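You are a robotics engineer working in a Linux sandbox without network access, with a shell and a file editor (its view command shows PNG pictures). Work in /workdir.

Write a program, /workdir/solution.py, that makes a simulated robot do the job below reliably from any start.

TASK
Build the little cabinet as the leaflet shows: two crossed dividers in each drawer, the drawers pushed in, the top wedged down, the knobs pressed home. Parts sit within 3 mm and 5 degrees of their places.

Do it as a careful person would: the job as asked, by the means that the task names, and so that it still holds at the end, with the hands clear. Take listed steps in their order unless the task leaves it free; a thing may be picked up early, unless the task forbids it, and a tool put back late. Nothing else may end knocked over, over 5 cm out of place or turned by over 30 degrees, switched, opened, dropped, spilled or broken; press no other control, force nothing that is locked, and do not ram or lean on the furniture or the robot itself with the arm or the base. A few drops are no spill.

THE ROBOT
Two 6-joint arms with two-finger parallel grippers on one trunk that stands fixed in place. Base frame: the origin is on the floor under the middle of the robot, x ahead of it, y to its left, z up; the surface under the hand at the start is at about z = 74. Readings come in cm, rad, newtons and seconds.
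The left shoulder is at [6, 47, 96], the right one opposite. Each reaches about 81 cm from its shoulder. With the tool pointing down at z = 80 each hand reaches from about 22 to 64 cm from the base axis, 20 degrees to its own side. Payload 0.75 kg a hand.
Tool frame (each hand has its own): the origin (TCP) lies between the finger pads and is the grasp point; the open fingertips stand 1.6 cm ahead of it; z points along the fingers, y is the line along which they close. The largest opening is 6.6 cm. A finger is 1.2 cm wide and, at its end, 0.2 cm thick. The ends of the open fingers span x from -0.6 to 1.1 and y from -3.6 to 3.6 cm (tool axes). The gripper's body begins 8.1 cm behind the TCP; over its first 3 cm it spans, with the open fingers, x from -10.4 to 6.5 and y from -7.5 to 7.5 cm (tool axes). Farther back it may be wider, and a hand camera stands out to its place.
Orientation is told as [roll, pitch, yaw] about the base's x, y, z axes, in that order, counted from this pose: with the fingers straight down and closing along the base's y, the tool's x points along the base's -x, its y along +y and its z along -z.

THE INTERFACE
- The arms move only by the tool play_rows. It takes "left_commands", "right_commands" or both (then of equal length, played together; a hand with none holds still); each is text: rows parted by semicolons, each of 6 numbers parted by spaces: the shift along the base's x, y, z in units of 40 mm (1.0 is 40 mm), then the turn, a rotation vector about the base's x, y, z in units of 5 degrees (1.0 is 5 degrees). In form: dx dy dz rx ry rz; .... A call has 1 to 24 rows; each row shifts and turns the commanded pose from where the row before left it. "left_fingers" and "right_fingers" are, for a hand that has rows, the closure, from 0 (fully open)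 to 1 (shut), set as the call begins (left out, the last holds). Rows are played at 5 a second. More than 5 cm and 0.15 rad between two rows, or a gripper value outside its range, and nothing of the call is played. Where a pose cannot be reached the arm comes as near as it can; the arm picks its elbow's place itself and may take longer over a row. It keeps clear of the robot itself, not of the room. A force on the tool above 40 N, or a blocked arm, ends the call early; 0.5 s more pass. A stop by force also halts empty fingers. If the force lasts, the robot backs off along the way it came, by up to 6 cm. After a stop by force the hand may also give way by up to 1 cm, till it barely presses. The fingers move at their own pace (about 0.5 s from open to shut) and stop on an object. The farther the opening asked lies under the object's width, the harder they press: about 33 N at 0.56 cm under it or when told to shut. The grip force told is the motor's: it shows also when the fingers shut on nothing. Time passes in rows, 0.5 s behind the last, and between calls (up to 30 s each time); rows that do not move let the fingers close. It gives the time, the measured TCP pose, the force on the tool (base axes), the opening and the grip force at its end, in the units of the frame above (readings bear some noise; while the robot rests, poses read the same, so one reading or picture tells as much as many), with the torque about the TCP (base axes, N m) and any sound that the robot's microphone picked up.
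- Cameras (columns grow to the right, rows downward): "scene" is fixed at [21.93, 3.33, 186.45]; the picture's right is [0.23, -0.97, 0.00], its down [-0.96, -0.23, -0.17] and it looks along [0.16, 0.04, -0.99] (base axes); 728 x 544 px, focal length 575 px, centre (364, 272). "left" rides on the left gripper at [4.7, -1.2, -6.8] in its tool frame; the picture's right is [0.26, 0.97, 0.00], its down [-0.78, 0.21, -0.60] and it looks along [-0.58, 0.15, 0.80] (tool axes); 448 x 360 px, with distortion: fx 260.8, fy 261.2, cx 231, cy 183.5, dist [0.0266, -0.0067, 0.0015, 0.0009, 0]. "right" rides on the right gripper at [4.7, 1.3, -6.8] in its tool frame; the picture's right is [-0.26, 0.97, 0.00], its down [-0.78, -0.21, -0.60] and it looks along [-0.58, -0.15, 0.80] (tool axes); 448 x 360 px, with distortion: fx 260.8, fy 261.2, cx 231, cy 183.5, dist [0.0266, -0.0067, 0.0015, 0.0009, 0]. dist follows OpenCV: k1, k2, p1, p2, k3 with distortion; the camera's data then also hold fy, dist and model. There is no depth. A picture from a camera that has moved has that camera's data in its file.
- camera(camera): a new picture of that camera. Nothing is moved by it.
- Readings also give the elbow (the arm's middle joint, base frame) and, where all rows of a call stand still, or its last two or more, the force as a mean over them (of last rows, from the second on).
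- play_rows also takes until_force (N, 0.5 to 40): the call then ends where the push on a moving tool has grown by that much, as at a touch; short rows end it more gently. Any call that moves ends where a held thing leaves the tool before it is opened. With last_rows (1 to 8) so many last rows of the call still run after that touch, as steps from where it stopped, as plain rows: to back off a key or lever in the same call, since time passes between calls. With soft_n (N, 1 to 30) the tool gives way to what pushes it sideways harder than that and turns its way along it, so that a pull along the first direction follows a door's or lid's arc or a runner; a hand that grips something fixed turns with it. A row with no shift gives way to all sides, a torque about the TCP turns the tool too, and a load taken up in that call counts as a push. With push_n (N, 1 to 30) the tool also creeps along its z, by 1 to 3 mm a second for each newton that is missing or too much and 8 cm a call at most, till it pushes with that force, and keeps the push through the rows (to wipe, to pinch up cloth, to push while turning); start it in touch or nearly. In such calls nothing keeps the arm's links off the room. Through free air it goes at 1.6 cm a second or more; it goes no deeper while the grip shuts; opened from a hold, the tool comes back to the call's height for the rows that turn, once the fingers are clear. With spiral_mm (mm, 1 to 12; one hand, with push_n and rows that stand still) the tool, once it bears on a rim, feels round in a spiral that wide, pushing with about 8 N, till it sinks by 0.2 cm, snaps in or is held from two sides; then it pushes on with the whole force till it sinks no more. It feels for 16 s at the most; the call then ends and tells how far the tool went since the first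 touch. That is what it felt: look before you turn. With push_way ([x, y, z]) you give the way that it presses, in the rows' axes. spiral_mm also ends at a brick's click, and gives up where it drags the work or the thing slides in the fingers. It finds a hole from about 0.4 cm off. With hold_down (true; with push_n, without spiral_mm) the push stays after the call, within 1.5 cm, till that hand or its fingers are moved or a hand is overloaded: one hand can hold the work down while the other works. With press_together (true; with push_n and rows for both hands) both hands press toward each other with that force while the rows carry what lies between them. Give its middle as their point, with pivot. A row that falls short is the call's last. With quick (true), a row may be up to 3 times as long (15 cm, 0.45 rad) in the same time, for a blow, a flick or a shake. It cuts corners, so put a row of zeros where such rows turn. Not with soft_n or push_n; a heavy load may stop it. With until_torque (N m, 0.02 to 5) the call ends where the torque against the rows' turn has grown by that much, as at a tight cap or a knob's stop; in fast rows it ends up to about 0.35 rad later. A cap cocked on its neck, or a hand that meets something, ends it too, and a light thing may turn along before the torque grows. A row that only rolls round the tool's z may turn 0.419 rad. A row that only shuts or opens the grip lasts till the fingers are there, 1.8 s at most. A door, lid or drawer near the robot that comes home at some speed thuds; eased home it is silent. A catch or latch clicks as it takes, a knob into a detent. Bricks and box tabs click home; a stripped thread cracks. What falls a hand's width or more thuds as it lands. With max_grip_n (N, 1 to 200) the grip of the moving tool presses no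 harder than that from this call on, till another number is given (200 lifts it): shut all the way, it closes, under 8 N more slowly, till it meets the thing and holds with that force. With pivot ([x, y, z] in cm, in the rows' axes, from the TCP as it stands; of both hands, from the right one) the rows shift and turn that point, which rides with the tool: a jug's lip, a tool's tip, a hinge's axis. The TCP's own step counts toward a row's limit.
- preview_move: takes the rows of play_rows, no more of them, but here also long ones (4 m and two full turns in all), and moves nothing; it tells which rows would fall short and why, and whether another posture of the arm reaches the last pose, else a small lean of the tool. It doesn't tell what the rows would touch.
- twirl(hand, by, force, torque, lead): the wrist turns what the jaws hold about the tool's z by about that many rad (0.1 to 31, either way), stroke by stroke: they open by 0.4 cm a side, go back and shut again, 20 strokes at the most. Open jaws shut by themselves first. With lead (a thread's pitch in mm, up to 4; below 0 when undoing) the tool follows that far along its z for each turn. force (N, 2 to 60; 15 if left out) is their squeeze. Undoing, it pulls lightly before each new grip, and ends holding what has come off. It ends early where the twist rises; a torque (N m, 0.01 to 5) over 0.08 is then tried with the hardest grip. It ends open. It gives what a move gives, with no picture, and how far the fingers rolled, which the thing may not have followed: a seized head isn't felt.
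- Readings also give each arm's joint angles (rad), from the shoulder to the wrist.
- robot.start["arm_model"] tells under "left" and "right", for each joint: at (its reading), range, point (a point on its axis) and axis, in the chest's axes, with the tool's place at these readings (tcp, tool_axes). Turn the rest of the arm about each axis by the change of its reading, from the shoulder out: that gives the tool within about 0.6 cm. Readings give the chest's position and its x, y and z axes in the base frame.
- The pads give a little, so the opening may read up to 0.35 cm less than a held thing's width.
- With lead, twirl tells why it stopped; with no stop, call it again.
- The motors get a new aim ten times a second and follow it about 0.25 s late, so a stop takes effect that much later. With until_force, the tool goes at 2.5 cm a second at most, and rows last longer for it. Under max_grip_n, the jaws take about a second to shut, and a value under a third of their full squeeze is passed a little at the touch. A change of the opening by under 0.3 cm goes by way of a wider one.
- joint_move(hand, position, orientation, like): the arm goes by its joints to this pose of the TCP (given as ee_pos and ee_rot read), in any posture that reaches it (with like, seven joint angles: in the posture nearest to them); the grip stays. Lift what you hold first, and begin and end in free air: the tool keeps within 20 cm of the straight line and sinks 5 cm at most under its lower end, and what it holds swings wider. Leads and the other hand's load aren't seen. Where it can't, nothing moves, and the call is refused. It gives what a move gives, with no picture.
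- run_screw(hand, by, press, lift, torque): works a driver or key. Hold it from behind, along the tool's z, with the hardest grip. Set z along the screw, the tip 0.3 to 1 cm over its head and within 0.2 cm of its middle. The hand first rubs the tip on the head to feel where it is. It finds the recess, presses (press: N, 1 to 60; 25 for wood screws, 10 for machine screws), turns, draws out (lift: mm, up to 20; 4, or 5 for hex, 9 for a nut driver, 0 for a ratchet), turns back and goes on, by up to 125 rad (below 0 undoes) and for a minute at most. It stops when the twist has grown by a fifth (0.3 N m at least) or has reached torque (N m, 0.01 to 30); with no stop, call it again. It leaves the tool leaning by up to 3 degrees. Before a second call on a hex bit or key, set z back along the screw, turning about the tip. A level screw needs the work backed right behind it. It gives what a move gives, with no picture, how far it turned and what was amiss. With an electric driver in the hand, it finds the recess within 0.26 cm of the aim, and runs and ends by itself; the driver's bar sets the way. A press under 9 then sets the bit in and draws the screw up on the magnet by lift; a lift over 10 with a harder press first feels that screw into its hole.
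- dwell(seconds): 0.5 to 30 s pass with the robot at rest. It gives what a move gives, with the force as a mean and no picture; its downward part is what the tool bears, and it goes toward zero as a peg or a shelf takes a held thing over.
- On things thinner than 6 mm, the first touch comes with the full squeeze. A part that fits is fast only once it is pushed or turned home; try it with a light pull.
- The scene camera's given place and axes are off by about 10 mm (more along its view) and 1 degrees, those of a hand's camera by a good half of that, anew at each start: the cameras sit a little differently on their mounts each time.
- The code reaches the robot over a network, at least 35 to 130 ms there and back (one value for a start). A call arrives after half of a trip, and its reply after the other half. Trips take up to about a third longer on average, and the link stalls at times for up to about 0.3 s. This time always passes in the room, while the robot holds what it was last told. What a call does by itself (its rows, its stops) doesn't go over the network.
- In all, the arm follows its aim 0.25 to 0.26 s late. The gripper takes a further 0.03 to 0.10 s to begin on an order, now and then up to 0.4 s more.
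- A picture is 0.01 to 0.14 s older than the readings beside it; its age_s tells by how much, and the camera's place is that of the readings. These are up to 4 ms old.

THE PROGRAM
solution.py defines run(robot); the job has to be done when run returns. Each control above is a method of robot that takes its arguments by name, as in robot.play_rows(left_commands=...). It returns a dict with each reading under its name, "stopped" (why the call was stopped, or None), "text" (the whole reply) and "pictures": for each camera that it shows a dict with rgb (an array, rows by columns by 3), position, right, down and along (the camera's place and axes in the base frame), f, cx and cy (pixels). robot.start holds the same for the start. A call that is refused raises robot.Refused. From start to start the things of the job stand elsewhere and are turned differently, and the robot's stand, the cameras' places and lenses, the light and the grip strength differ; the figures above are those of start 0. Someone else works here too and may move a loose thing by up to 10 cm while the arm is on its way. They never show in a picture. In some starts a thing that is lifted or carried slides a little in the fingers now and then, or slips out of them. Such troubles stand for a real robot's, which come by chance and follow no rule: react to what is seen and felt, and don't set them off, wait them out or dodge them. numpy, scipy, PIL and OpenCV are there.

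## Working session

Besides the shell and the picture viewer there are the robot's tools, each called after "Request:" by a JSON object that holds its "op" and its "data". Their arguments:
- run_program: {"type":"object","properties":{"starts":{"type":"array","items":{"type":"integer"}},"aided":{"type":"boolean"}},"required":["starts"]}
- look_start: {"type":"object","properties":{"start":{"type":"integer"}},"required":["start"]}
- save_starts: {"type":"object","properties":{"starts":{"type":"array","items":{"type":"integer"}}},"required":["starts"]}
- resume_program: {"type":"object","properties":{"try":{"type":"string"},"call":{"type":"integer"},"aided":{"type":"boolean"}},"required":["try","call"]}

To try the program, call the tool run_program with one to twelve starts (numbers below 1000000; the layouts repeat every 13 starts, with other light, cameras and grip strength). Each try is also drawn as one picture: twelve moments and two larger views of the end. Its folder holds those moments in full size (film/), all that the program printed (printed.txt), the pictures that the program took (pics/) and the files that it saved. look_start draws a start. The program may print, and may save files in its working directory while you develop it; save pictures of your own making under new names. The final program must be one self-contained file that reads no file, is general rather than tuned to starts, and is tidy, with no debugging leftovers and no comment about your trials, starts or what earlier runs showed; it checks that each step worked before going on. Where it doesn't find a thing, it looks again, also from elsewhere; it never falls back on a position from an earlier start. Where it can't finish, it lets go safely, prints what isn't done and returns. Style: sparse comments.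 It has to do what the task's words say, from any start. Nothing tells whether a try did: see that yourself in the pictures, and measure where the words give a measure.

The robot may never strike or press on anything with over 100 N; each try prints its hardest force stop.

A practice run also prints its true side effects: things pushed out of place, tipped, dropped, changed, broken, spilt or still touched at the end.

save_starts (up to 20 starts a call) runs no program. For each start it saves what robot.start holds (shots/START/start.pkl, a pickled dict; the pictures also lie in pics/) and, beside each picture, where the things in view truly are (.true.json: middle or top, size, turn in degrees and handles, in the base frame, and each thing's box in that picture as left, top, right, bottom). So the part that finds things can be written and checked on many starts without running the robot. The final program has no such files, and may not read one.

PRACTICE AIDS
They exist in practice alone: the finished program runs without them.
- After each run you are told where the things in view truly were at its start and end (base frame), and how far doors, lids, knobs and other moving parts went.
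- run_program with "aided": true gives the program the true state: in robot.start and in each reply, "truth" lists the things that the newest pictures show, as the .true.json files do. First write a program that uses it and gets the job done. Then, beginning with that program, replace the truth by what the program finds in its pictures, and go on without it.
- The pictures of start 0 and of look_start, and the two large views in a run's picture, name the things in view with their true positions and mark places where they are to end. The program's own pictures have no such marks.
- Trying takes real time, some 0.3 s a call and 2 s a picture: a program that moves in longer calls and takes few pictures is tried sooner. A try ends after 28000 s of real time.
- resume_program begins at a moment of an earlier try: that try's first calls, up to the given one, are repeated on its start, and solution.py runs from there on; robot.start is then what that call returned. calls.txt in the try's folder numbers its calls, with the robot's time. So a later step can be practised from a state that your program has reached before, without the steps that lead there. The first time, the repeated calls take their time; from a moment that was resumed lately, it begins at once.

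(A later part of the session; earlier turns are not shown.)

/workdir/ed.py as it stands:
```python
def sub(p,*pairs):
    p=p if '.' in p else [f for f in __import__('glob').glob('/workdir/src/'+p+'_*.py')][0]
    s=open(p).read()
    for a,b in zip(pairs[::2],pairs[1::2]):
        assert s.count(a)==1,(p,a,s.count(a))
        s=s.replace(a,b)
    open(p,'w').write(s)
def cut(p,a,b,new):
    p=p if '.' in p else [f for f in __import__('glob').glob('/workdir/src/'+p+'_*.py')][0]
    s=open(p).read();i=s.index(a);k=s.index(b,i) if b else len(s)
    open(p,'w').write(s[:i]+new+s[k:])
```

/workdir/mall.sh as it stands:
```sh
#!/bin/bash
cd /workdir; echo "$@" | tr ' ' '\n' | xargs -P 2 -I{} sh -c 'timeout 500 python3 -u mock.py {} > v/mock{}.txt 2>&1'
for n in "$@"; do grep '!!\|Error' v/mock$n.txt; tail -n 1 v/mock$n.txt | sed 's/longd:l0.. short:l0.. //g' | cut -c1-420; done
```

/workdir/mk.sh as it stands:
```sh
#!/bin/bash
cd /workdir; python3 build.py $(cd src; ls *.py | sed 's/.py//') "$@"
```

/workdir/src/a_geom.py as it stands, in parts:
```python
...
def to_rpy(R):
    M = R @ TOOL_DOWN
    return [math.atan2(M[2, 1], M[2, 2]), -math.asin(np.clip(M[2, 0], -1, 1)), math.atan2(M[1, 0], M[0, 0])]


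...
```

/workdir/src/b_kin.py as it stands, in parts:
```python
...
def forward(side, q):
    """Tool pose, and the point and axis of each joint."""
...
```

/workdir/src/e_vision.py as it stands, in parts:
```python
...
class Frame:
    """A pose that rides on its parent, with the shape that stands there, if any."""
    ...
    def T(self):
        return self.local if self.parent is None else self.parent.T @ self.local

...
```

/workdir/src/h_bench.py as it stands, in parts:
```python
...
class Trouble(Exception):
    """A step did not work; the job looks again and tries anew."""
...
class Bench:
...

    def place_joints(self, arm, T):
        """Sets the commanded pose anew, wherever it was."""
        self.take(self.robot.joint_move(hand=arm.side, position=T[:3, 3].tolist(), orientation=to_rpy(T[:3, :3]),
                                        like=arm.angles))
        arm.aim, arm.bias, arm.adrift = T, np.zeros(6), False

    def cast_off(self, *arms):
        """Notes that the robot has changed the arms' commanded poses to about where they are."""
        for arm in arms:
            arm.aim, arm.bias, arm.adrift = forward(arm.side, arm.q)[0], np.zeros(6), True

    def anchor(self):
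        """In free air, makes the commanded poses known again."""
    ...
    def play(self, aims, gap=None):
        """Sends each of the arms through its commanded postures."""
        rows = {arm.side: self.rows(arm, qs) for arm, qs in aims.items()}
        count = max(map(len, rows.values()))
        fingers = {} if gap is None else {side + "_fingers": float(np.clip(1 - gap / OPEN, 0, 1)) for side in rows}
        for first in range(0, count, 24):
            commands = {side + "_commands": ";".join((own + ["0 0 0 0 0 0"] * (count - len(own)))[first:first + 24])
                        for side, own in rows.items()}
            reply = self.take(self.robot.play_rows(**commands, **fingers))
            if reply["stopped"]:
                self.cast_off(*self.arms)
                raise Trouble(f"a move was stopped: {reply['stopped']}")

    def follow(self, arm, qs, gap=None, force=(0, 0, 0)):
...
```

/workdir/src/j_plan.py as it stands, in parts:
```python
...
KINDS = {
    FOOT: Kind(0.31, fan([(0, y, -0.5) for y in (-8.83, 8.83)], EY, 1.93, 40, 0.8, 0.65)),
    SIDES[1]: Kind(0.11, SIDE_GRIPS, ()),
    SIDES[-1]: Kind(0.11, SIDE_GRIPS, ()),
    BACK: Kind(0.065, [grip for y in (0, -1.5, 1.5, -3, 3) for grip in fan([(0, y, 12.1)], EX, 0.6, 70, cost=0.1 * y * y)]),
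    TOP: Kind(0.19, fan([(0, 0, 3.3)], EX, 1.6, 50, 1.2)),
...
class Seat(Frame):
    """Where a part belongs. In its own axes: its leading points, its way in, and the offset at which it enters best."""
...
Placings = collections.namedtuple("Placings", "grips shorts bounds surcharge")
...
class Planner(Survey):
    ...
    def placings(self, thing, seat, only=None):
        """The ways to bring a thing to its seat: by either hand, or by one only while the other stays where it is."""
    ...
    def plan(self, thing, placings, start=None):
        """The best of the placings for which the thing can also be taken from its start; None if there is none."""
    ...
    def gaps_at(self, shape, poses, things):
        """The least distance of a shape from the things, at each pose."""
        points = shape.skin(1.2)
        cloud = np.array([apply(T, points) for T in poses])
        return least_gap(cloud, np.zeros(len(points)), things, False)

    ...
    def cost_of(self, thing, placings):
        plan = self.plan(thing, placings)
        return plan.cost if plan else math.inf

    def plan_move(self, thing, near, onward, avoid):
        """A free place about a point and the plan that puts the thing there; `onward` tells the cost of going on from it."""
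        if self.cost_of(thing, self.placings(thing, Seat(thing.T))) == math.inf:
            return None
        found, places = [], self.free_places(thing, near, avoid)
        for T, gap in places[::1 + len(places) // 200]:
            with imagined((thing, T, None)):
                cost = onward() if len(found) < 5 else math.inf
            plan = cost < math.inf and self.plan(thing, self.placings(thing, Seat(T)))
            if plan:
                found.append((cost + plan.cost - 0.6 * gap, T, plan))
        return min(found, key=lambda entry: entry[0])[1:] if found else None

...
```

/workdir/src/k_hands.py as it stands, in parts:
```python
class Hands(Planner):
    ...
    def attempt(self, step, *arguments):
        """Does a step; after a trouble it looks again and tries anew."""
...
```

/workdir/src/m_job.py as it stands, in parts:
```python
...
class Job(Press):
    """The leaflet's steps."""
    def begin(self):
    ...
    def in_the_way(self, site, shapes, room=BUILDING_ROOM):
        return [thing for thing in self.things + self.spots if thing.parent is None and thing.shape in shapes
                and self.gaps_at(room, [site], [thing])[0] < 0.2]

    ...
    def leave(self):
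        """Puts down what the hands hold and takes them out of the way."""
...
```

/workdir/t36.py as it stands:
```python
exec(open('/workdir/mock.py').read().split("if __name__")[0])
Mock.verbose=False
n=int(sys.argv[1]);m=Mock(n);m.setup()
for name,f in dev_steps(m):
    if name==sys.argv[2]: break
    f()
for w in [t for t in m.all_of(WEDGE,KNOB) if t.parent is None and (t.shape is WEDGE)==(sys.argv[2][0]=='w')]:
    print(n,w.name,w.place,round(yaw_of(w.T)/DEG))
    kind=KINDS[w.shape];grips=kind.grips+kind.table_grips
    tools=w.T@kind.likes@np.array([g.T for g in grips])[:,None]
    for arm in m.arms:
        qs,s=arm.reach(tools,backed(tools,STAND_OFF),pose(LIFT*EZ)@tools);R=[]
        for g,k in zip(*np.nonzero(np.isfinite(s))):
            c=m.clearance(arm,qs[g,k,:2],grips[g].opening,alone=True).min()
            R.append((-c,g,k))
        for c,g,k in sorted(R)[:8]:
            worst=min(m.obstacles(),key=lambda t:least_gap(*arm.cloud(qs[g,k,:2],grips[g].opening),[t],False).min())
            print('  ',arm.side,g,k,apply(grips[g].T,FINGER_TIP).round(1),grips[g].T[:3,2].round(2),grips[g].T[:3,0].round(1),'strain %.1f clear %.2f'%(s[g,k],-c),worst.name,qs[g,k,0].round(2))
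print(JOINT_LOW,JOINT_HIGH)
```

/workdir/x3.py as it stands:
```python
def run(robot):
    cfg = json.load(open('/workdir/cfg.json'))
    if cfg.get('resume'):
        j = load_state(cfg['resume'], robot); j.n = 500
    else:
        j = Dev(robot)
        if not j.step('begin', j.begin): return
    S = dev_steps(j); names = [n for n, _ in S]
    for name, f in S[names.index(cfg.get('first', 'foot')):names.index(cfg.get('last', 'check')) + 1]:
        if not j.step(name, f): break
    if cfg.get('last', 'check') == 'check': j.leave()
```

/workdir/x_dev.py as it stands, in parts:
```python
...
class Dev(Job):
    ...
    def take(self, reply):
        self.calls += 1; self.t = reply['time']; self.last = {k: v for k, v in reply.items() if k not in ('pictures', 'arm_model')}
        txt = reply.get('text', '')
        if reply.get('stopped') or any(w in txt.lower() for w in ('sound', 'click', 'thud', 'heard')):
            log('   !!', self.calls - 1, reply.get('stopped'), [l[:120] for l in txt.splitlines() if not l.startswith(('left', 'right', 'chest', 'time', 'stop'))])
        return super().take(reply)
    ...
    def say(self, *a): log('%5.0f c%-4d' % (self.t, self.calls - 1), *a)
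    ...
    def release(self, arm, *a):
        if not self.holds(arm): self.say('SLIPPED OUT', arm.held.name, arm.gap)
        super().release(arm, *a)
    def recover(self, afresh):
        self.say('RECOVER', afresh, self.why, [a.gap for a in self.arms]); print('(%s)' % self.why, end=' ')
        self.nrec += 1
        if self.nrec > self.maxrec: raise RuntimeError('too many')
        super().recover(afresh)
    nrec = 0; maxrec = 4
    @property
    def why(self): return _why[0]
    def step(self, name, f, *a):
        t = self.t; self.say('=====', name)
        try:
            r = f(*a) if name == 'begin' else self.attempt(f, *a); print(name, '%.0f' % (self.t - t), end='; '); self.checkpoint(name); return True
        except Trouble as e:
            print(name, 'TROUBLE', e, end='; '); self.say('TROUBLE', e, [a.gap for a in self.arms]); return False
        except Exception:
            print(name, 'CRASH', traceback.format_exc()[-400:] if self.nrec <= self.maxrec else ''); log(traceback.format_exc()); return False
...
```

```bash
cd /workdir; cat v/mall.txt; grep -v ' look \|bear F' runs/035_start2/log.txt | cut -c1-170 | head -90
```

```text
  !! knob2 no grip brings the knob to its place
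0 site [45.  8.] -10 sim 795 cpu 87 foot:l1.5 lefts:l1.8 right:r0.7 back:r2.0 back:l2.0 drawe:l2.9 pushd:l1.0 drawe:l1.5 pushd:l0.8 drawe:l0.5 top:l0.9 wedge:r1.7 wedge:l1.7 wedge:r1.6 knob:r3.6 pusht:l0.5 F:r14.2 pushk:l0.8 pusht:r3.6 F:l29.5 knob:r3.1 pusht:l0.5 F:r14.0 pushk:l0.8 pusht:r3.6 F:l29.5
  !! wedge-1 no grip brings the wedge to its place
5 site [42.  8.] 0 sim 577 cpu 52 wedge:l2.4 foot:l1.2 lefts:l1.8 right:r0.6 back:r2.2 back:l0.7 longd:l1.0 short:l0.9 drawe:l2.9 pushd:l2.0 drawe:l1.6 pushd:l0.8 drawe:l0.5 top:r1.0 wedge:l1.9
1 site [45.  2.] -10 sim 898 cpu 81 foot:r1.5 lefts:r1.3 right:r0.6 back:r2.4 drawe:l0.9 longd:l1.6 short:l1.8 drawe:l2.9 pushd:l0.8 drawe:l1.6 pushd:l0.7 drawe:l0.7 top:r0.8 wedge:r1.8 wedge:l1.6 wedge:r2.0 knob:r2.8 pusht:l0.6 F:r16.9 pushk:l0.9 pusht:r2.1 F:l24.9 knob:r2.2 pusht:l0.6 F:r16.2 pushk:l0.8 pusht:r2.1 F:l24.9 knob:r2.8 pusht:l1.4 F:r16.1 pushk:l0.8 pusht:r2.1 F:l25.0
3 site [44.  3.] -10 sim 903 cpu 81 foot:l1.3 lefts:r1.3 right:r0.5 back:r2.4 longd:l1.4 short:l1.2 drawe:l2.9 pushd:l0.8 drawe:l1.6 pushd:l0.8 drawe:l0.6 top:r0.8 wedge:r1.8 wedge:l1.7 wedge:r1.5 knob:r2.9 pusht:l0.5 F:r16.6 pushk:l1.0 pusht:r2.2 F:l25.4 knob:r2.5 pusht:l1.8 F:r15.3 pushk:l0.8 pusht:r2.2 F:l25.4 knob:r2.9 pusht:l1.3 F:r15.7 pushk:l0.8 pusht:r2.2 F:l25.6
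6 site [45.  2.] 10 sim 896 cpu 73 foot:l1.4 lefts:r1.4 right:r0.6 back:r2.2 back:l1.6 longd:l1.1 short:l1.1 drawe:l3.3 pushd:l0.9 drawe:l2.0 pushd:l0.8 drawe:l1.6 drawe:r0.6 top:r0.9 wedge:r1.8 wedge:l1.8 wedge:r3.2 wedge:r2.0 knob:r1.6 pusht:l1.0 F:r22.5 knob:r1.2 pusht:l2.4 F:r22.0 knob:r1.0 pusht:l1.3 F:r22.5
7 site [44.  3.] -10 sim 919 cpu 73 foot:l1.3 lefts:r1.3 right:r0.6 back:r2.4 drawe:l1.0 longd:l1.9 short:l1.8 drawe:l2.9 pushd:l1.0 drawe:l1.5 pushd:l0.7 drawe:l0.8 top:r0.7 wedge:r2.9 wedge:l2.1 wedge:r1.6 knob:r2.9 pusht:l0.5 F:r16.6 pushk:l1.0 pusht:r2.2 F:l25.4 knob:r2.6 pusht:l1.8 F:r15.3 pushk:l0.8 pusht:r2.2 F:l25.4 knob:r2.0 pusht:l0.7 F:r16.4 pushk:l0.8 pusht:r2.2 F:l25.4
8 site [43.  2.] 20 sim 838 cpu 76 foot:l1.5 lefts:r1.4 right:r0.7 back:r1.8 back:l1.5 longd:l1.1 short:l1.0 drawe:l3.3 pushd:r1.5 drawe:l2.2 pushd:r0.9 drawe:l0.8 top:r1.0 wedge:r1.8 wedge:l2.1 wedge:r1.6 knob:r1.6 pusht:l0.8 F:r28.0 knob:r1.1 pusht:l2.1 F:r28.0 knob:r0.7 pusht:l0.9 F:r28.0
9 site [44.  3.] -10 sim 912 cpu 93 foot:l1.3 lefts:r1.2 right:r0.5 back:r2.3 longd:l1.0 short:l0.9 drawe:l2.9 pushd:l0.8 drawe:l1.6 pushd:l0.7 drawe:l1.2 drawe:l0.5 top:r0.7 wedge:r2.2 wedge:l2.2 wedge:r1.5 knob:r2.9 pusht:l0.5 F:r16.6 pushk:l1.0 pusht:r2.2 F:l25.4 knob:r2.5 pusht:l1.8 F:r15.3 pushk:l0.8 pusht:r2.2 F:l25.4 knob:r2.0 pusht:l0.7 F:r16.4 pushk:l0.8 pusht:r2.2 F:l25.4
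10 site [49.  8.] 0 sim 916 cpu 68 foot:l1.3 lefts:l1.8 right:r0.9 back:r2.0 back:l2.4 longd:l1.8 short:l1.2 drawe:l2.9 pushd:l0.8 drawe:l1.6 pushd:l0.7 drawe:l0.6 top:l0.9 wedge:r1.7 wedge:l1.6 wedge:r1.9 wedge:r1.9 knob:r2.5 pusht:l0.5 F:r15.3 pushk:l0.8 pusht:r4.0 F:l23.9 knob:r2.4 pusht:l0.6 F:r15.3 pushk:l0.8 pusht:r4.0 F:l24.1 knob:r2.4 pusht:l0.7 F:r15.5 pushk:l0.8 pusht:r4.3 F:l23.9
11 site [44. 12.] 0 sim 960 cpu 76 wedge:l2.1 foot:l1.2 lefts:l1.2 right:r0.9 back:r2.2 back:l0.6 longd:l1.0 short:l0.9 drawe:l2.9 pushd:l0.8 drawe:l1.6 pushd:l0.8 drawe:l0.5 top:l0.9 wedge:l1.6 wedge:r3.4 wedge:r1.7 knob:r3.5 pusht:l0.4 F:r14.3 pushk:l1.1 pusht:r4.5 F:l26.7 knob:r3.0 pusht:l0.5 F:r14.1 pushk:l0.8 pusht:r4.5 F:l26.7 knob:r2.7 pusht:l0.8 F:r13.8 pushk:l0.7 pusht:r4.5 F:l26.7
12 site [42. 12.] -10 sim 933 cpu 81 foot:l1.4 lefts:l2.4 right:r1.0 back:r2.3 back:l0.6 drawe:l0.7 longd:l1.5 short:l1.3 drawe:l2.9 pushd:l2.0 drawe:l1.5 pushd:l0.8 drawe:l0.6 top:r1.9 wedge:r2.5 wedge:l1.7 wedge:r2.1 knob:r0.6 knob:l2.5 pusht:r4.8 F:l33.1 knob:r3.7 pusht:l0.5 F:r12.8 pushk:l1.1 pusht:r4.9 F:l33.1 knob:r3.1 pusht:l0.5 F:r12.9 pushk:l0.8 pusht:r4.6 F:l33.3
2 site [44.  7.] 0 sim 924 cpu 86 wedge:l3.0 foot:l1.2 lefts:l1.8 right:r0.7 back:r2.2 back:l1.1 longd:l1.2 short:l1.1 drawe:l2.9 pushd:l1.0 drawe:l1.6 pushd:l0.7 drawe:l0.5 top:r1.0 wedge:l2.0 wedge:r8.3 wedge:r1.7 knob:r2.9 pusht:l0.5 F:r16.7 pushk:l1.2 pusht:r3.0 F:l23.3 knob:r2.5 pusht:l1.8 F:r15.4 pushk:l1.0 pusht:r3.0 F:l23.3 knob:r2.0 pusht:l0.6 F:r16.5 pushk:l0.9 pusht:r3.0 F:l23.5
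4 site [42.  8.] 0 sim 887 cpu 77 wedge:l7.5 foot:l1.2 lefts:l1.8 right:r0.6 back:r2.2 back:l0.7 longd:l1.0 short:l0.9 drawe:l2.9 pushd:l2.0 drawe:l1.6 pushd:l0.9 drawe:l0.5 top:r0.9 wedge:l1.6 wedge:r1.9 knob:r3.0 pusht:l0.5 F:r16.4 pushk:l1.3 pusht:r3.0 F:l23.9 knob:r2.6 pusht:l0.5 F:r16.0 pushk:l1.0 pusht:r3.0 F:l23.9 knob:r2.5 pusht:l0.9 F:r15.9 pushk:l0.8 pusht:r3.0 F:l23.9
  882 c569  ===== knob0
  886 c572  GRASP knob right cost 3.12 lean 35 short 0.0 tip [-0.9   0.08 -0.3 ] z [ 0.82  0.15 -0.55] x [-0.57  0.21 -0.79]
  899 c579    closed gap 2.07 grip 31.4 off mm [ 0.38 -0.   -0.26]
  901 c581     in hand mm [ 1.27 -0.03 -1.12] deg [ 0.01 -0.09 -0.01] gap 2.07 knob 
  923 c587     in hand mm [ 1.27  0.   -1.17] deg [ 0.1  -0.02  0.06] gap 2.07 knob 
  937 c597     lean [0. 9. 0.] sunk 0.00 F [-3.6  0.7 -1.3]
  937 c597     lag 1.09/1.1 beside [ 0.  10.  -0.3] deg [ 0.  -0.2  0.1] F [-3.6  0.7 -1.3] 
  944 c605     lean [0. 0. 0.] sunk 0.19 F [-4.4 -1.5  1.2]
  944 c605     lag 1.05/1.1 beside [ 0.  -0.5 -0.6] deg [-0.2 -0.2  0.2] F [-4.4 -1.5  1.2] 
  944 c607  FACE top left cost 0.46 tip [-3.7  -0.47  1.33] z [-0.   -0.26 -0.97] x [ 0.    0.97 -0.26] strength 36
  956 c614  BEAR right strength 16.2
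  969 c625     lag 0.59/1.1 beside [ 0.  -1.3  0.3] deg [ 0.  -0.3  0.2] F [-4.8 -3.1  3.6] 
  973 c629  FACE knob left cost 1.21 tip [-2.19  0.   -0.42] z [ 0.87  0.   -0.5 ] x [-0.5  -0.   -0.87] strength 22
  999 c635  FACE top right cost 2.93 tip [-3.7   0.16  1.29] z [ 0.    0.5  -0.87] x [-1.  0. -0.] strength 25
 1015 c646  BEAR left strength 23.3
   !! 654 None ['heard: snap']
 1029 c658  ===== knob1
 1034 c661  GRASP knob right cost 2.58 lean 45 short 0.0 tip [-0.96  0.34 -0.19] z [ 0.71  0.61 -0.35] x [-0.71  0.61 -0.35]
 1048 c668    closed gap 2.04 grip 31.0 off mm [-0.26 -0.    0.24]
 1049 c670     in hand mm [ 1.01  0.06 -0.37] deg [ 0.04 -0.39  0.  ] gap 2.04 knob 
 1088 c677     in hand mm [ 1.    0.08 -0.62] deg [ 0.03 -0.35 -0.05] gap 2.04 knob 
 1102 c687     lean [0. 9. 0.] sunk 0.00 F [-5.   0.   0.3]
 1102 c687     lag 1.07/1.1 beside [ 0.   9.6 -0.1] deg [ 0.4 -0.   0.3] F [-5.   0.   0.3] 
 1109 c693     lean [0. 0. 0.] sunk 0.21 F [-3.2  2.8 -3. ]
 1109 c693     lag 0.99/1.1 beside [ 0.   0.7 -0.2] deg [ 0.2 -0.  -0.2] F [-3.2  2.8 -3. ] 
 1109 c695  FACE top left cost 0.44 tip [-3.7  -0.47  1.33] z [-0.   -0.26 -0.97] x [ 0.    0.97 -0.26] strength 36
 1121 c703  BEAR right strength 16.0
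 1134 c714     lag 0.56/1.1 beside [ 0.  -0.4  0.9] deg [ 0.6  0.3 -0.6] F [-3.1 -3.1  0. ] 
 1138 c718  FACE knob left cost 1.16 tip [-2.19  0.   -0.42] z [ 0.87  0.   -0.5 ] x [-0.5  -0.   -0.87] strength 23
 1166 c724  FACE top right cost 3.03 tip [-3.48  0.41  1.44] z [ 0.    0.5  -0.87] x [-0.71 -0.61 -0.35] strength 25
 1182 c735  BEAR left strength 23.3
   !! 743 None ['heard: snap']
 1196 c747  ===== knob2
 1202 c750  GRASP knob right cost 2.06 lean 45 short 0.0 tip [-0.96  0.   -0.39] z [ 0.71  0.   -0.71] x [ 0.71 -0.    0.71]
 1220 c758    closed gap 2.02 grip 31.3 off mm [-1.2 -0.  -0.5]
 1222 c760     in hand SLID mm [-0.68  0.08 -3.63] deg [ 0.07 -9.18 -0.02] gap 2.02 knob 
 1228 c764  GRASP knob right cost 2.06 lean 45 short 0.0 tip [-0.96  0.   -0.39] z [ 0.71  0.   -0.71] x [ 0.71 -0.    0.71]
 1230 c766  RECOVER False the knob is not where it was [0.0, 3.84]
 1252 c773  GRASP knob right cost 2.13 lean 23 short 0.0 tip [-0.96  0.   -0.39] z [ 0.71  0.   -0.71] x [ 0.71 -0.    0.71]
 1264 c778    closed gap 2.04 grip 30.7 off mm [ 0.81 -0.   -0.23]
 1265 c780     in hand mm [ 1.27  0.77 -2.31] deg [-0.25 -2.9   0.62] gap 2.04 knob 
 1274 c783     in hand mm [-0.89  0.84  0.14] deg [-0.22 -3.81  0.65] gap 2.04 knob 
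 1290 c794     lean [0. 9. 0.] sunk 0.00 F [-3.4 -2.4 -0.6]
 1290 c794     lag 0.94/1.1 beside [ 0.   6.4 -0.2] deg [-0.1 -0.  -0.2] F [-3.4 -2.4 -0.6] 
 1298 c802     lean [0. 0. 0.] sunk 0.18 F [-2.2  2.5 -1.6]
 1298 c802     lag 0.90/1.1 beside [0.  0.3 0.2] deg [ 0.2 -0.1  0.3] F [-2.2  2.5 -1.6] 
 1298 c804  FACE top left cost 0.59 tip [-3.99 -0.42  1.32] z [-0.22 -0.13 -0.97] x [ 0.24  0.95 -0.18] strength 40
 1312 c812  BEAR right strength 16.0
 1324 c823     lag 0.53/1.1 beside [ 0.  -1.1  2.6] deg [ 0.5 -0.3  0.4] F [-0.9 -4.6 -0.4] 
 1328 c827  FACE knob left cost 1.03 tip [-2.19  0.22 -0.41] z [ 0.87  0.   -0.5 ] x [ 0.35 -0.71  0.61] strength 23
 1349 c832  FACE top right cost 3.00 tip [-3.92  0.41  1.44] z [ 0.    0.5  -0.87] x [ 0.71 -0.61 -0.35] strength 25
 1367 c844  BEAR left strength 23.4
   !! 850 stopped in row 2 (left hand): the arm was blocked (hand on something outside); the commanded pose is now the measured one []
 1377 c852  RECOVER True a move was stopped: stopped in row 2 (left hand): the arm was blocked (hand on something outside); the commanded pose is now the measured one [0.
 1403 c861  FACE knob left cost 0.93 tip [-2.04  0.   -0.16] z [ 0.87  0.   -0.5 ] x [-0.  1. -0.] strength 23
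 1408 c863  FACE top right cost 3.01 tip [-3.48  0.41  1.44] z [ 0.    0.5  -0.87] x [-0.71 -0.61 -0.35] strength 25
 1427 c872  BEAR left strength 23.1
   !! 878 None ['heard: snap']
 1439 c882  ===== check
 1470 c893  FACE drawer left cost 0.67 tip [-6.96 -0.04  2.07] z [ 0.87  0.   -0.5 ] x [ 0. -1. -0.] strength 23
Traceback (most recent call last):
  File "solution.py", line 2620, in step
    r = f(*a) if name == 'begin' else self.attempt(f, *a); print(name, '%.0f' % (self.t - t), end='; '); self.checkpoint(name); return True
                                      ~~~~~~~~~~~~^^^^^^^
  File "solution.py", line 2153, in attempt
    return step(*arguments)
  File "solution.py", line 2633, in <lambda>
    return [(n, lambda f=f, a=a: getattr(j, f)(*a)) for n, (f, a) in zip(NAMES_SHORT, j.S)]
                                 ~~~~~~~~~~~~~^^^^
  File "solution.py", line 2450, in look_over
    self.set_wedge(sign)
    ~~~~~~~~~~~~~~^^^^^^
  File "solution.py", line 2434, in set_wedge
    self.mount(wedge, seat)
    ~~~~~~~~~~^^^^^^^^^^^^^
  File "solution.py", line 2112, in mount
    return self.inspect(thing)
           ~~~~~~~~~~~~^^^^^^^
  File "solution.py", line 1828, in inspect
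    if not arm.held and self.observe(arm, [thing], point):
                        ~~~~~~~~~~~~^^^^^^^^^^^^^^^^^^^^^
  File "solution.py", line 1490, in observe
    points = points[~thing.shape.hides(apply(inv(thing.T), eye), apply(inv(thing.T), points))]
                     ~~~~~~~~~~~~~~~~~^^^^^^^^^^^^^^^^^^^^^^^^^^^^^^^^^^^^^^^^^^^^^^^^^^^^^^^
  File "solution.py", line 245, in hides
    outside = (self.faces[..., :3] @ eye + self.faces[..., 3] + self.bevel - margin)[..., None]
                                                                ^^^^^^^^^^
AttributeError: 'Shape' object has no attribute 'bevel'
```

View /workdir/runs/035_start2/film.png

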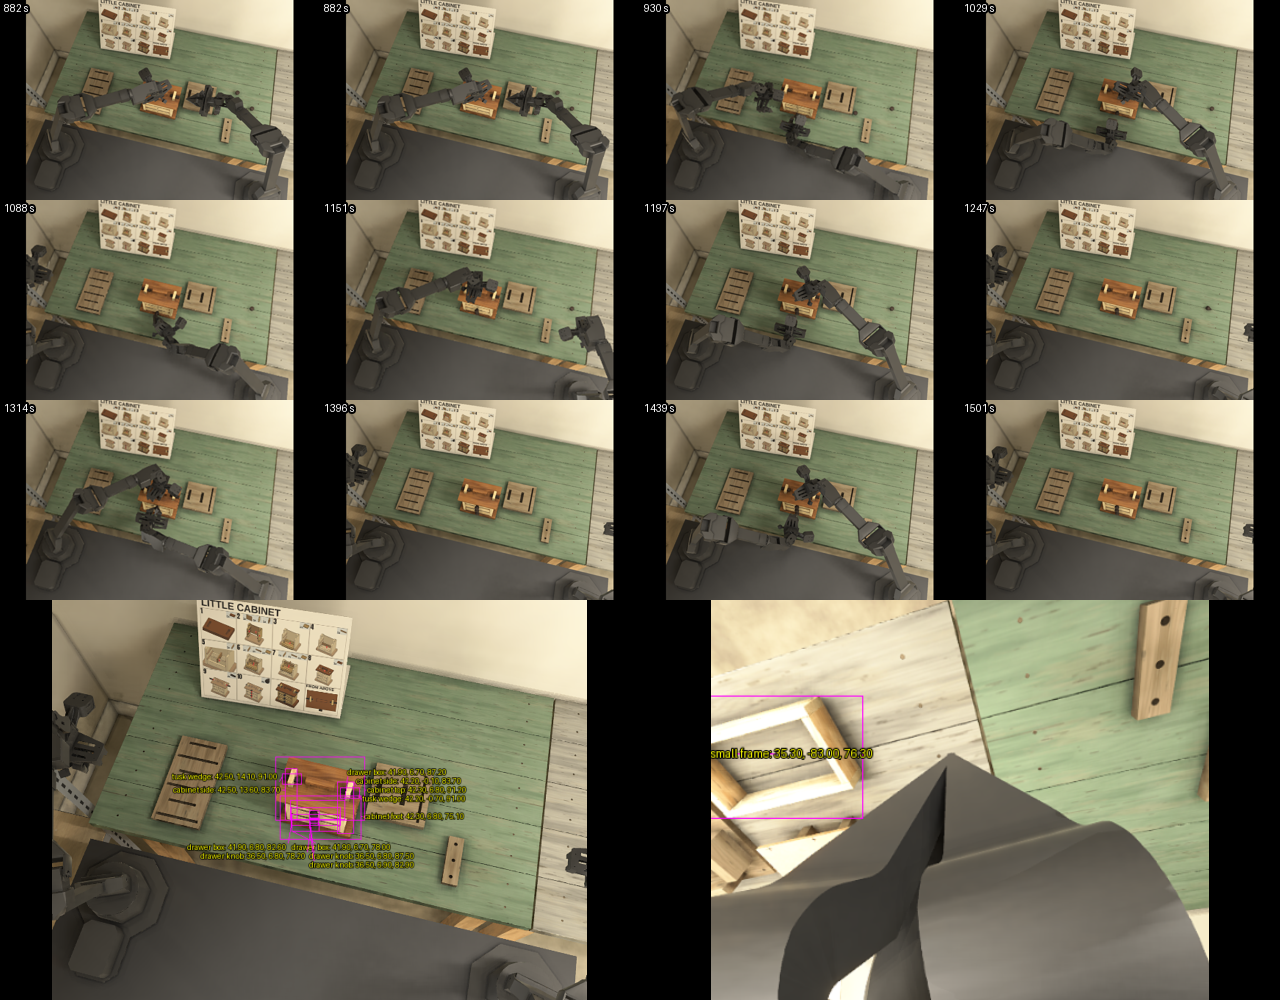

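```bash
cd /workdir; cat > e5.py <<'EOF'
from ed import *
sub('m','''                and self.gaps_at(room, [site], [thing])[0] < 0.2]''','''                and self.gaps_at(thing.shape, [thing.T], [Frame(site, None, room)])[0] < 0.2]''')
EOF
python3 e5.py; ./mk.sh x_dev.py x3.py; python3 t36.py 5 wedge-1 > v/a.txt & ./mall.sh 0; wait; cat v/a.txt
```

```text
2646 lines
0 site [45.  8.] -10 sim 902 cpu 94 knob:l0.5 foot:l1.5 lefts:l1.8 right:r0.7 back:r2.0 back:l2.0 drawe:l2.9 pushd:l1.1 drawe:l1.5 pushd:l0.8 drawe:l0.5 top:l0.9 wedge:r1.8 wedge:l1.6 wedge:r1.6 knob:l1.3 pusht:r3.6 F:l29.5 knob:r3.0 pusht:l0.5 F:r14.0 pushk:l0.8 pusht:r3.6 F:l29.5 knob:r2.7 pusht:l0.9 F:r13.6 pushk:l0.8 pusht:r3.6 F:l29.5
5 wedge [63.2 -4.7 74. ] -1
   right 46 5 [-1.5  0.   0.5] [ 0.59  0.   -0.81] [-0.8  0.  -0.6] strain 0.9 clear 0.25 wedge [ 0.69  1.14  0.8  -0.28  0.61  0.45]
   right 46 6 [-1.5  0.   0.5] [ 0.59  0.   -0.81] [-0.8  0.  -0.6] strain 0.8 clear 0.25 wedge [ 0.65  1.12  0.84 -0.06  0.55  0.1 ]
   right 2 5 [-1.5  0.   0.5] [ 0.59  0.   -0.81] [-0.8  0.  -0.6] strain 0.9 clear 0.01 wedge [ 0.69  1.14  0.8  -0.28  0.61  0.45]
   right 2 6 [-1.5  0.   0.5] [ 0.59  0.   -0.81] [-0.8  0.  -0.6] strain 0.8 clear -0.09 wedge [ 0.65  1.12  0.84 -0.06  0.55  0.1 ]
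   right 3 5 [-1.5  0.   0.5] [ 0.59  0.   -0.81] [ 0.8 -0.   0.6] strain 0.8 clear -0.64 panel rack [ 0.69  1.12  0.85 -0.3   0.57 -2.67]
   right 47 5 [-1.5  0.   0.5] [ 0.59  0.   -0.81] [ 0.8 -0.   0.6] strain 0.8 clear -0.64 panel rack [ 0.69  1.12  0.85 -0.3   0.57 -2.67]
   right 0 5 [-1.5  0.   0.6] [ 0.71  0.   -0.71] [-0.7  0.  -0.7] strain 0.7 clear -0.79 panel rack [ 0.7   1.08  1.02 -0.62  0.34  0.8 ]
   right 0 6 [-1.5  0.   0.6] [ 0.71  0.   -0.71] [-0.7  0.  -0.7] strain 1.0 clear -0.79 panel rack [ 0.65  1.06  1.06 -0.16  0.25  0.2 ]
[-1.9  -1.6   0.52 -2.9   0.16 -3.  ] [1.9  1.17 2.9  2.9  2.1  3.  ]
```

```bash
cd /workdir; cat > e5.py <<'EOF'
from ed import *
sub('j','''        if self.cost_of(thing, self.placings(thing, Seat(thing.T))) == math.inf:
            return None
''','''        grips = KINDS[thing.shape].grips + KINDS[thing.shape].table_grips
        if not self.plan(thing, Placings(grips, (0.0,), np.zeros((2, len(grips), 1)), lambda *_: 0.0)):
            return None
''')
sub('h','''        self.take(self.robot.joint_move(hand=arm.side, position=T[:3, 3].tolist(), orientation=to_rpy(T[:3, :3]),
                                        like=arm.angles))
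''','''        self.order(self.robot.joint_move, hand=arm.side, position=T[:3, 3].tolist(), orientation=to_rpy(T[:3, :3]),
                   like=arm.angles)
''','''            reply = self.take(self.robot.play_rows(**commands, **fingers))
            if reply["stopped"]:
                self.cast_off(*self.arms)
                raise Trouble(f"a move was stopped: {reply['stopped']}")
''','''            self.order(self.robot.play_rows, **commands, **fingers)
''','''    def cast_off(self, *arms):
        """Notes that the robot has changed the arms' commanded poses to about where they are."""
        for arm in arms:
            arm.aim, arm.bias, arm.adrift = forward(arm.side, arm.q)[0], np.zeros(6), True

''','','''    def place_joints(self, arm, T):''','''    def order(self, control, **arguments):
        """Makes a move; after one that fails, the commanded poses are only known to be about where the arms are."""
        try:
            fault = self.take(control(**arguments))["stopped"]
        except self.robot.Refused as refusal:
            fault = str(refusal)
        if fault:
            for arm in self.arms:
                arm.aim, arm.bias, arm.adrift = forward(arm.side, arm.q)[0], np.zeros(6), True
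            raise Trouble(f"a move failed: {fault}")

    def place_joints(self, arm, T):''')
open('src/n_run.py','w').write('''def prepared(robot):
    """A job that knows where the parts are."""
    for tries_left in (2, 1, 0):
        job = Job(robot)
        try:
            job.begin()
            return job
        except Trouble:
            job.leave()
            if not tries_left:
                raise


def run(robot):
    try:
        job = prepared(robot)
    except Trouble as trouble:
        print(f"Nothing is built, because {trouble}.")
        return
    steps = job.steps()
    try:
        while steps:
            job.attempt(*steps[0][1:])
            del steps[0]
        print("The cabinet is built.")
    except Trouble as trouble:
        print(f"Not done, because {trouble}:", ", ".join(name for name, *_ in steps))
    job.leave()
''')
sub('x_dev.py','nrec = 0; maxrec = 4','nrec = 0; maxrec = 12',"self.say('=====', name)","self.say('=====', name); self.nrec = max(0, self.nrec - 2)")
EOF
python3 e5.py; grep -n cast_off src/*.py x*.py; echo '{}' > cfg.json; ./mk.sh x_dev.py x3.py; (./mall.sh 5 > v/mall.txt 2>&1 &)
```

```text
2680 lines
```

Request:
{"op": "run_program", "data": {"starts": [0,1,5,6,8,12]}}

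```text
start 0: the program ran to its end; ended at 606 s after 368 calls; force stops 0; side effects: none; picture: runs/036_start0/film.png
truly, at the start (base frame, cm): cabinet foot middle [51.0, 7.7, 75.1], turned 78.0 degrees; cabinet side middle [51.3, -7.9, 83.7], turned -90.0 degrees; cabinet side middle [51.3, -14.1, 83.7], turned -90.0 degrees; cabinet back middle [51.3, -19.7, 81.0], turned 0.0 degrees; cabinet top middle [33.0, -11.1, 76.0], turned -95.0 degrees; tusk wedge middle [54.0, -30.4, 74.6], turned -61.0 degrees; tusk wedge middle [47.3, -37.9, 74.6], turned -6.0 degrees; drawer box middle [32.4, 26.7, 75.8], turned -96.0 degrees; long divider middle [30.6, 44.0, 76.1], turned -90.0 degrees; short divider middle [35.0, 44.0, 76.1], turned -90.0 degrees; drawer box middle [44.5, 28.1, 75.8], turned -91.0 degrees; long divider middle [39.6, 44.0, 76.1], turned -90.0 degrees; short divider middle [44.0, 44.0, 76.1], turned -90.0 degrees; drawer box middle [56.5, 28.2, 75.8], turned -92.0 degrees; long divider middle [48.6, 44.0, 76.1], turned -90.0 degrees; short divider middle [53.0, 44.0, 76.1], turned -90.0 degrees
truly, at the end (base frame, cm): cabinet foot middle [47.5, 9.1, 75.1], turned 89.0 degrees; cabinet side middle [47.6, 15.9, 83.7], turned -91.0 degrees; cabinet side middle [47.3, 2.3, 83.7], turned -91.0 degrees; cabinet back middle [52.1, 9.0, 82.6], turned 89.0 degrees; cabinet top middle [33.0, -11.1, 76.0], turned -95.0 degrees; tusk wedge middle [54.0, -30.4, 74.6], turned -61.0 degrees; tusk wedge middle [47.3, -37.9, 74.6], turned -6.0 degrees; drawer box middle [32.2, 26.7, 75.8], turned -95.0 degrees; long divider middle [44.7, 28.1, 75.9], turned 89.0 degrees; short divider middle [35.0, 44.0, 76.1], turned -90.0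 degrees; drawer box middle [44.4, 28.1, 75.8], turned -91.0 degrees; long divider middle [40.8, 43.9, 75.9], turned -90.0 degrees; short divider middle [32.5, 26.7, 75.9], turned -5.0 degrees; drawer box middle [56.5, 28.2, 75.8], turned -92.0 degrees; long divider middle [32.6, 26.6, 75.9], turned -95.0 degrees; short divider middle [44.8, 28.1, 75.9], turned -1.0 degrees
begin 82; (the foot is not held) (a move failed: stopped in row 1 (left hand): the held thing left the tool; the commanded pose is now the measured one) foot 126; sideL 65; sideR 42; back 98; div0l 38; div0s 37; (a move failed: stopped in row 11 (left hand): the held thing left the tool; the commanded pose is now the measured one) div1l 66; div1s 34; (no grip brings the long divider to its place) (no grip brings the long divider to its place) (no grip brings the long divider to its place) (no grip brings the long divider to its place) (no grip brings the long divider to its place) div2l TROUBLE no grip brings the long divider to its place;

start 1: the program ran to its end; ended at 1747 s after 1037 calls; force stops 1, the hardest at 44 N; side effects: none; picture: runs/036_start1/film.png
truly, at the start (base frame, cm): cabinet foot middle [41.8, 2.0, 75.1], turned -177.0 degrees; cabinet side middle [56.3, -12.9, 83.7], turned -90.0 degrees; cabinet side middle [56.3, -19.1, 83.7], turned -90.0 degrees; cabinet back middle [56.3, -24.7, 81.0], turned 0.0 degrees; cabinet top middle [38.8, -18.2, 76.0], turned -98.0 degrees; tusk wedge middle [31.4, -32.4, 74.6], turned 164.0 degrees; tusk wedge middle [51.1, -43.8, 74.6], turned 157.0 degrees; drawer box middle [38.2, 20.7, 75.8], turned -93.0 degrees; long divider middle [35.6, 39.0, 76.1], turned -90.0 degrees; short divider middle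 [40.0, 39.0, 76.1], turned -90.0 degrees; drawer box middle [50.8, 20.2, 75.8], turned -83.0 degrees; long divider middle [44.6, 39.0, 76.1], turned -90.0 degrees; short divider middle [49.0, 39.0, 76.1], turned -90.0 degrees; drawer box middle [63.2, 22.5, 75.8], turned -90.0 degrees; long divider middle [53.6, 39.0, 76.1], turned -90.0 degrees; short divider middle [58.0, 39.0, 76.1], turned -90.0 degrees
truly, at the end (base frame, cm): cabinet foot middle [43.4, 2.2, 75.1], turned 80.0 degrees; cabinet side middle [44.7, 8.9, 83.7], turned -100.0 degrees; cabinet side middle [42.2, -4.6, 83.7], turned -100.0 degrees; cabinet top middle [43.4, 2.2, 91.2], turned -100.0 degrees; tusk wedge middle [42.0, -5.3, 91.0], turned -100.0 degrees; tusk wedge middle [44.7, 9.5, 91.0], turned 80.0 degrees; drawer box middle [42.9, 2.3, 78.0], turned -100.0 degrees; drawer box middle [43.0, 2.3, 82.6], turned -100.0 degrees; drawer knob middle [37.6, 3.3, 82.9], turned -107.0 degrees; drawer knob middle [37.7, 3.3, 87.5], turned 79.0 degrees; drawer knob middle [37.6, 3.3, 78.2], turned 83.0 degrees; glue bottle middle [17.0, 79.8, 112.5], turned 0.0 degrees
begin 70; foot 61; sideL 47; sideR 28; back 57; div0l 45; div0s 42; div1l 37; div1s 35; div2l 59; div2s 39; (a move failed: stopped in row 1 (left hand): the held thing left the tool; the commanded pose is now the measured one) drawer0 84; drawer1 66; drawer2 49; top 58; wedge1 135; wedge-1 65; knob0 172; (a move failed: stopped in row 2 (left hand): the arm was blocked (hand on something outside); the commanded pose is now the measured one) (the right arm cannot reach) (a move failed: stopped in row 15 (right hand): the force on the tool passed its limit at 44 N (the readings are from after the stop); the commanded pose is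 now the measured one) (the right arm finds no free way) knob1 400; knob2 138; check 47;

start 5: the program ran to its end; ended at 992 s after 652 calls; force stops 0; side effects: none; picture: runs/036_start5/film.png
truly, at the start (base frame, cm): cabinet foot middle [41.0, 9.2, 75.1], turned -153.0 degrees; cabinet side middle [51.3, -7.8, 83.7], turned -90.0 degrees; cabinet side middle [51.3, -14.1, 83.7], turned -90.0 degrees; cabinet back middle [51.3, -19.7, 81.0], turned 0.0 degrees; cabinet top middle [32.7, -14.7, 76.0], turned -91.0 degrees; tusk wedge middle [59.3, 5.8, 74.6], turned 142.0 degrees; tusk wedge middle [63.2, -4.7, 74.6], turned 179.0 degrees; drawer box middle [34.0, 29.0, 75.8], turned -88.0 degrees; long divider middle [30.5, 44.0, 76.1], turned -90.0 degrees; short divider middle [35.0, 44.0, 76.1], turned -90.0 degrees; drawer box middle [45.5, 27.5, 75.8], turned -90.0 degrees; long divider middle [39.5, 44.0, 76.1], turned -90.0 degrees; short divider middle [44.0, 44.0, 76.1], turned -90.0 degrees; drawer box middle [57.4, 28.2, 75.8], turned -92.0 degrees; long divider middle [48.5, 44.0, 76.1], turned -90.0 degrees; short divider middle [53.0, 44.0, 76.1], turned -90.0 degrees
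truly, at the end (base frame, cm): cabinet foot middle [42.2, 6.5, 75.1], turned 91.0 degrees; cabinet side middle [42.2, 13.4, 83.7], turned -89.0 degrees; cabinet side middle [42.3, -0.3, 83.7], turned -90.0 degrees; cabinet top middle [42.3, 6.6, 91.2], turned -90.0 degrees; tusk wedge middle [42.2, 13.9, 91.0], turned 91.0 degrees; tusk wedge middle [63.2, -4.7, 74.6], turned 179.0 degrees; drawer box middle [41.8, 6.5, 78.0], turned -89.0 degrees; drawer box middle [41.8, 6.5, 82.6], turned -89.0 degrees; drawer box middle [41.7, 6.5, 87.2], turned -89.0 degrees; drawer knob middle [64.2, -20.9, 75.5], turned 20.0 degrees; drawer knob middle [49.2, -24.6, 75.5], turned 60.0 degrees; drawer knob middle [54.6, -22.9, 75.5], turned -70.0 degrees; glue bottle middle [12.0, 84.8, 112.5], turned 0.0 degrees; small frame middle [35.3, -83.0, 76.3], turned -90.0 degrees
begin 68; foot 96; sideL 73; sideR 45; back 103; div0l 65; div0s 36; div1l 42; div1s 26; div2l 32; div2s 33; drawer0 75; drawer1 68; drawer2 48; top 49; wedge1 61; (no grip brings the wedge to its place) (no grip brings the wedge to its place) (no grip brings the wedge to its place) (no grip brings the wedge to its place) (no grip brings the wedge to its place) wedge-1 TROUBLE no grip brings the wedge to its place;

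start 6: the program ran to its end; ended at 1477 s after 936 calls; force stops 2, the hardest at 40 N; side effects: none; picture: runs/036_start6/film.png
truly, at the start (base frame, cm): cabinet foot middle [45.5, 1.9, 75.1], turned 1.0 degrees; cabinet side middle [46.3, -12.8, 83.7], turned -90.0 degrees; cabinet side middle [46.3, -19.1, 83.7], turned -90.0 degrees; cabinet back middle [46.3, -24.7, 81.0], turned 0.0 degrees; cabinet top middle [28.9, -20.7, 76.0], turned -96.0 degrees; tusk wedge middle [44.4, -43.7, 74.6], turned 94.0 degrees; tusk wedge middle [25.3, -44.4, 74.6], turned -114.0 degrees; drawer box middle [26.3, 14.5, 75.8], turned -94.0 degrees; long divider middle [25.5, 39.0, 76.1], turned -90.0 degrees; short divider middle [30.0, 39.0, 76.1], turned -90.0 degrees; drawer box middle [38.3, 22.9, 75.8], turned -86.0 degrees; long divider middle [34.5, 39.0, 76.1], turned -90.0 degrees; short divider middle [39.0, 39.0, 76.1], turned -90.0 degrees; drawer box middle [57.7, 20.0, 75.8], turned -73.0 degrees; long divider middle [43.5, 39.0, 76.1], turned -90.0 degrees; short divider middle [48.0, 39.0, 76.1], turned -90.0 degrees
truly, at the end (base frame, cm): cabinet foot middle [46.1, -0.3, 75.1], turned -89.0 degrees; cabinet side middle [46.0, 6.5, 83.7], turned -89.0 degrees; cabinet side middle [46.2, -7.2, 83.7], turned -89.0 degrees; cabinet top middle [46.0, -0.3, 91.2], turned 91.0 degrees; tusk wedge middle [45.9, 7.2, 91.0], turned 91.0 degrees; tusk wedge middle [46.2, -7.7, 91.0], turned -89.0 degrees; drawer box middle [45.6, -0.3, 78.0], turned -89.0 degrees; drawer box middle [45.6, -0.3, 82.6], turned -89.0 degrees; drawer knob middle [40.2, -0.4, 78.3], turned 83.0 degrees; drawer knob middle [40.3, -0.4, 87.4], turned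 -88.0 degrees; drawer knob middle [40.2, -0.4, 82.8], turned -88.0 degrees
begin 73; foot 60; sideL 42; sideR 39; back 60; div0l 43; div0s 38; div1l 39; div1s 36; div2l 40; div2s 34; drawer0 66; drawer1 58; drawer2 40; top 51; (the wedge does not enter) wedge1 204; (the fingers missed the wedge) (a move failed: stopped in row 3 (right hand): the force on the tool passed its limit at 40 N (the readings are from after the stop); the commanded pose is now the measured one) (a move failed: stopped in row 3 (right hand): the force on the tool passed its limit at 40 N (the readings are from after the stop); the commanded pose is now the measured one) wedge-1 166; knob0 145; knob1 99; knob2 94; check 35;

start 8: the program ran to its end; ended at 1278 s after 825 calls; force stops 0; side effects: none; picture: runs/036_start8/film.png
truly, at the start (base frame, cm): cabinet foot middle [49.1, 0.2, 75.1], turned 176.0 degrees; cabinet side middle [46.3, -12.9, 83.7], turned -90.0 degrees; cabinet side middle [46.3, -19.1, 83.7], turned -90.0 degrees; cabinet back middle [46.3, -24.7, 81.0], turned 0.0 degrees; cabinet top middle [30.5, -20.1, 76.0], turned -91.0 degrees; tusk wedge middle [40.0, -44.0, 74.6], turned 98.0 degrees; tusk wedge middle [24.2, -45.2, 74.6], turned -65.0 degrees; drawer box middle [26.9, 21.7, 75.8], turned -100.0 degrees; long divider middle [25.6, 39.0, 76.1], turned -90.0 degrees; short divider middle [30.0, 39.0, 76.1], turned -90.0 degrees; drawer box middle [41.1, 22.3, 75.8], turned -98.0 degrees; long divider middle [34.6, 39.0, 76.1], turned -90.0 degrees; short divider middle [39.0, 39.0, 76.1], turned -90.0 degrees; drawer box middle [54.2, 17.5, 75.8], turned -96.0 degrees; long divider middle [43.6, 39.0, 76.1], turned -90.0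 degrees; short divider middle [48.0, 39.0, 76.1], turned -90.0 degrees
truly, at the end (base frame, cm): cabinet foot middle [43.1, 4.5, 75.1], turned 106.0 degrees; cabinet side middle [41.3, 10.8, 85.6], turned -71.0 degrees; cabinet side middle [45.7, -2.2, 84.8], turned -73.0 degrees; cabinet top middle [45.0, 4.3, 92.5], turned -71.0 degrees; tusk wedge middle [42.6, 11.4, 92.7], turned 109.0 degrees; tusk wedge middle [47.4, -2.9, 91.9], turned -70.0 degrees; drawer box middle [41.8, 3.7, 84.3], turned -73.0 degrees; drawer box middle [41.5, 4.0, 78.0], turned -71.0 degrees; drawer box middle [43.7, 4.2, 88.6], turned -72.0 degrees; long divider middle [42.2, 3.8, 84.4], turned -73.0 degrees; short divider middle [42.2, 3.8, 84.4], turned 17.0 degrees; drawer knob middle [31.5, -53.6, 75.5], turned -34.0 degrees; drawer knob middle [23.7, -3.0, 75.5], turned 1.0 degrees; drawer knob middle [36.3, 2.2, 78.2], turned -71.0 degrees
begin 66; foot 58; sideL 37; sideR 38; back 111; div0l 31; div0s 30; div1l 44; div1s 55; div2l 47; div2s 34; drawer0 70; drawer1 76; drawer2 69; top 45; wedge1 121; wedge-1 47; knob0 84; (a move failed: stopped in row 1 (left hand): the arm was blocked (hand on something outside); the commanded pose is now the measured one) (the knob is not where it was) (the knob is not where it was) (no grip brings the knob to its place) (no grip brings the knob to its place) knob1 TROUBLE no grip brings the knob to its place;

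start 12: the program ran to its end; ended at 1991 s after 1308 calls; force stops 0; side effects: none; picture: runs/036_start12/film.png
truly, at the start (base frame, cm): cabinet foot middle [57.5, 12.2, 75.1], turned 9.0 degrees; cabinet side middle [56.3, -2.9, 83.7], turned -90.0 degrees; cabinet side middle [56.3, -9.1, 83.7], turned -90.0 degrees; cabinet back middle [56.3, -14.7, 81.0], turned 0.0 degrees; cabinet top middle [39.4, -9.1, 76.0], turned 76.0 degrees; tusk wedge middle [48.5, -33.4, 74.6], turned -173.0 degrees; tusk wedge middle [68.1, -20.0, 74.6], turned -147.0 degrees; drawer box middle [38.6, 31.3, 75.8], turned -94.0 degrees; long divider middle [35.6, 49.0, 76.1], turned -90.0 degrees; short divider middle [40.0, 49.0, 76.1], turned -90.0 degrees; drawer box middle [50.8, 29.1, 75.8], turned -92.0 degrees; long divider middle [44.6, 49.0, 76.1], turned -90.0 degrees; short divider middle [49.0, 49.0, 76.1], turned -90.0 degrees; drawer box middle [64.2, 32.3, 75.8], turned -97.0 degrees; long divider middle [53.6, 49.0, 76.1], turned -90.0 degrees; short divider middle [58.0, 49.0, 76.1], turned -90.0 degrees
truly, at the end (base frame, cm): cabinet foot middle [44.9, 15.0, 75.1], turned 92.0 degrees; cabinet side middle [44.7, 21.9, 83.7], turned -88.0 degrees; cabinet side middle [45.2, 8.2, 83.7], turned -88.0 degrees; cabinet top middle [44.9, 15.0, 91.2], turned 92.0 degrees; tusk wedge middle [45.2, 7.6, 91.0], turned -88.0 degrees; tusk wedge middle [44.6, 22.4, 91.0], turned 92.0 degrees; drawer box middle [44.5, 14.9, 78.0], turned -88.0 degrees; drawer box middle [44.5, 15.0, 82.6], turned -88.0 degrees; drawer box middle [44.5, 15.0, 87.2], turned -88.0 degrees; long divider middle [44.8, 15.0, 82.7], turned 92.0 degrees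; short divider middle [44.8, 15.1, 82.7], turned -178.0 degrees; drawer knob middle [39.1, 14.8, 82.9], turned -89.0 degrees; drawer knob middle [39.1, 14.8, 87.4], turned -89.0 degrees; drawer knob middle [39.0, 14.7, 78.3], turned 94.0 degrees; small frame middle [40.3, -78.0, 76.3], turned -90.0 degrees
begin 83; foot 65; sideL 64; sideR 33; back 96; div0l 38; div0s 33; (the long divider does not enter) div1l 97; div1s 27; div2l 62; div2s 38; drawer0 62; drawer1 65; drawer2 47; top 50; wedge1 96; (the wedge does not enter) (the wedge does not enter) (the wedge does not enter) (the foot has been moved) wedge-1 411; (the knob does not snap home) knob0 211; knob1 159; knob2 141; check 101;
```

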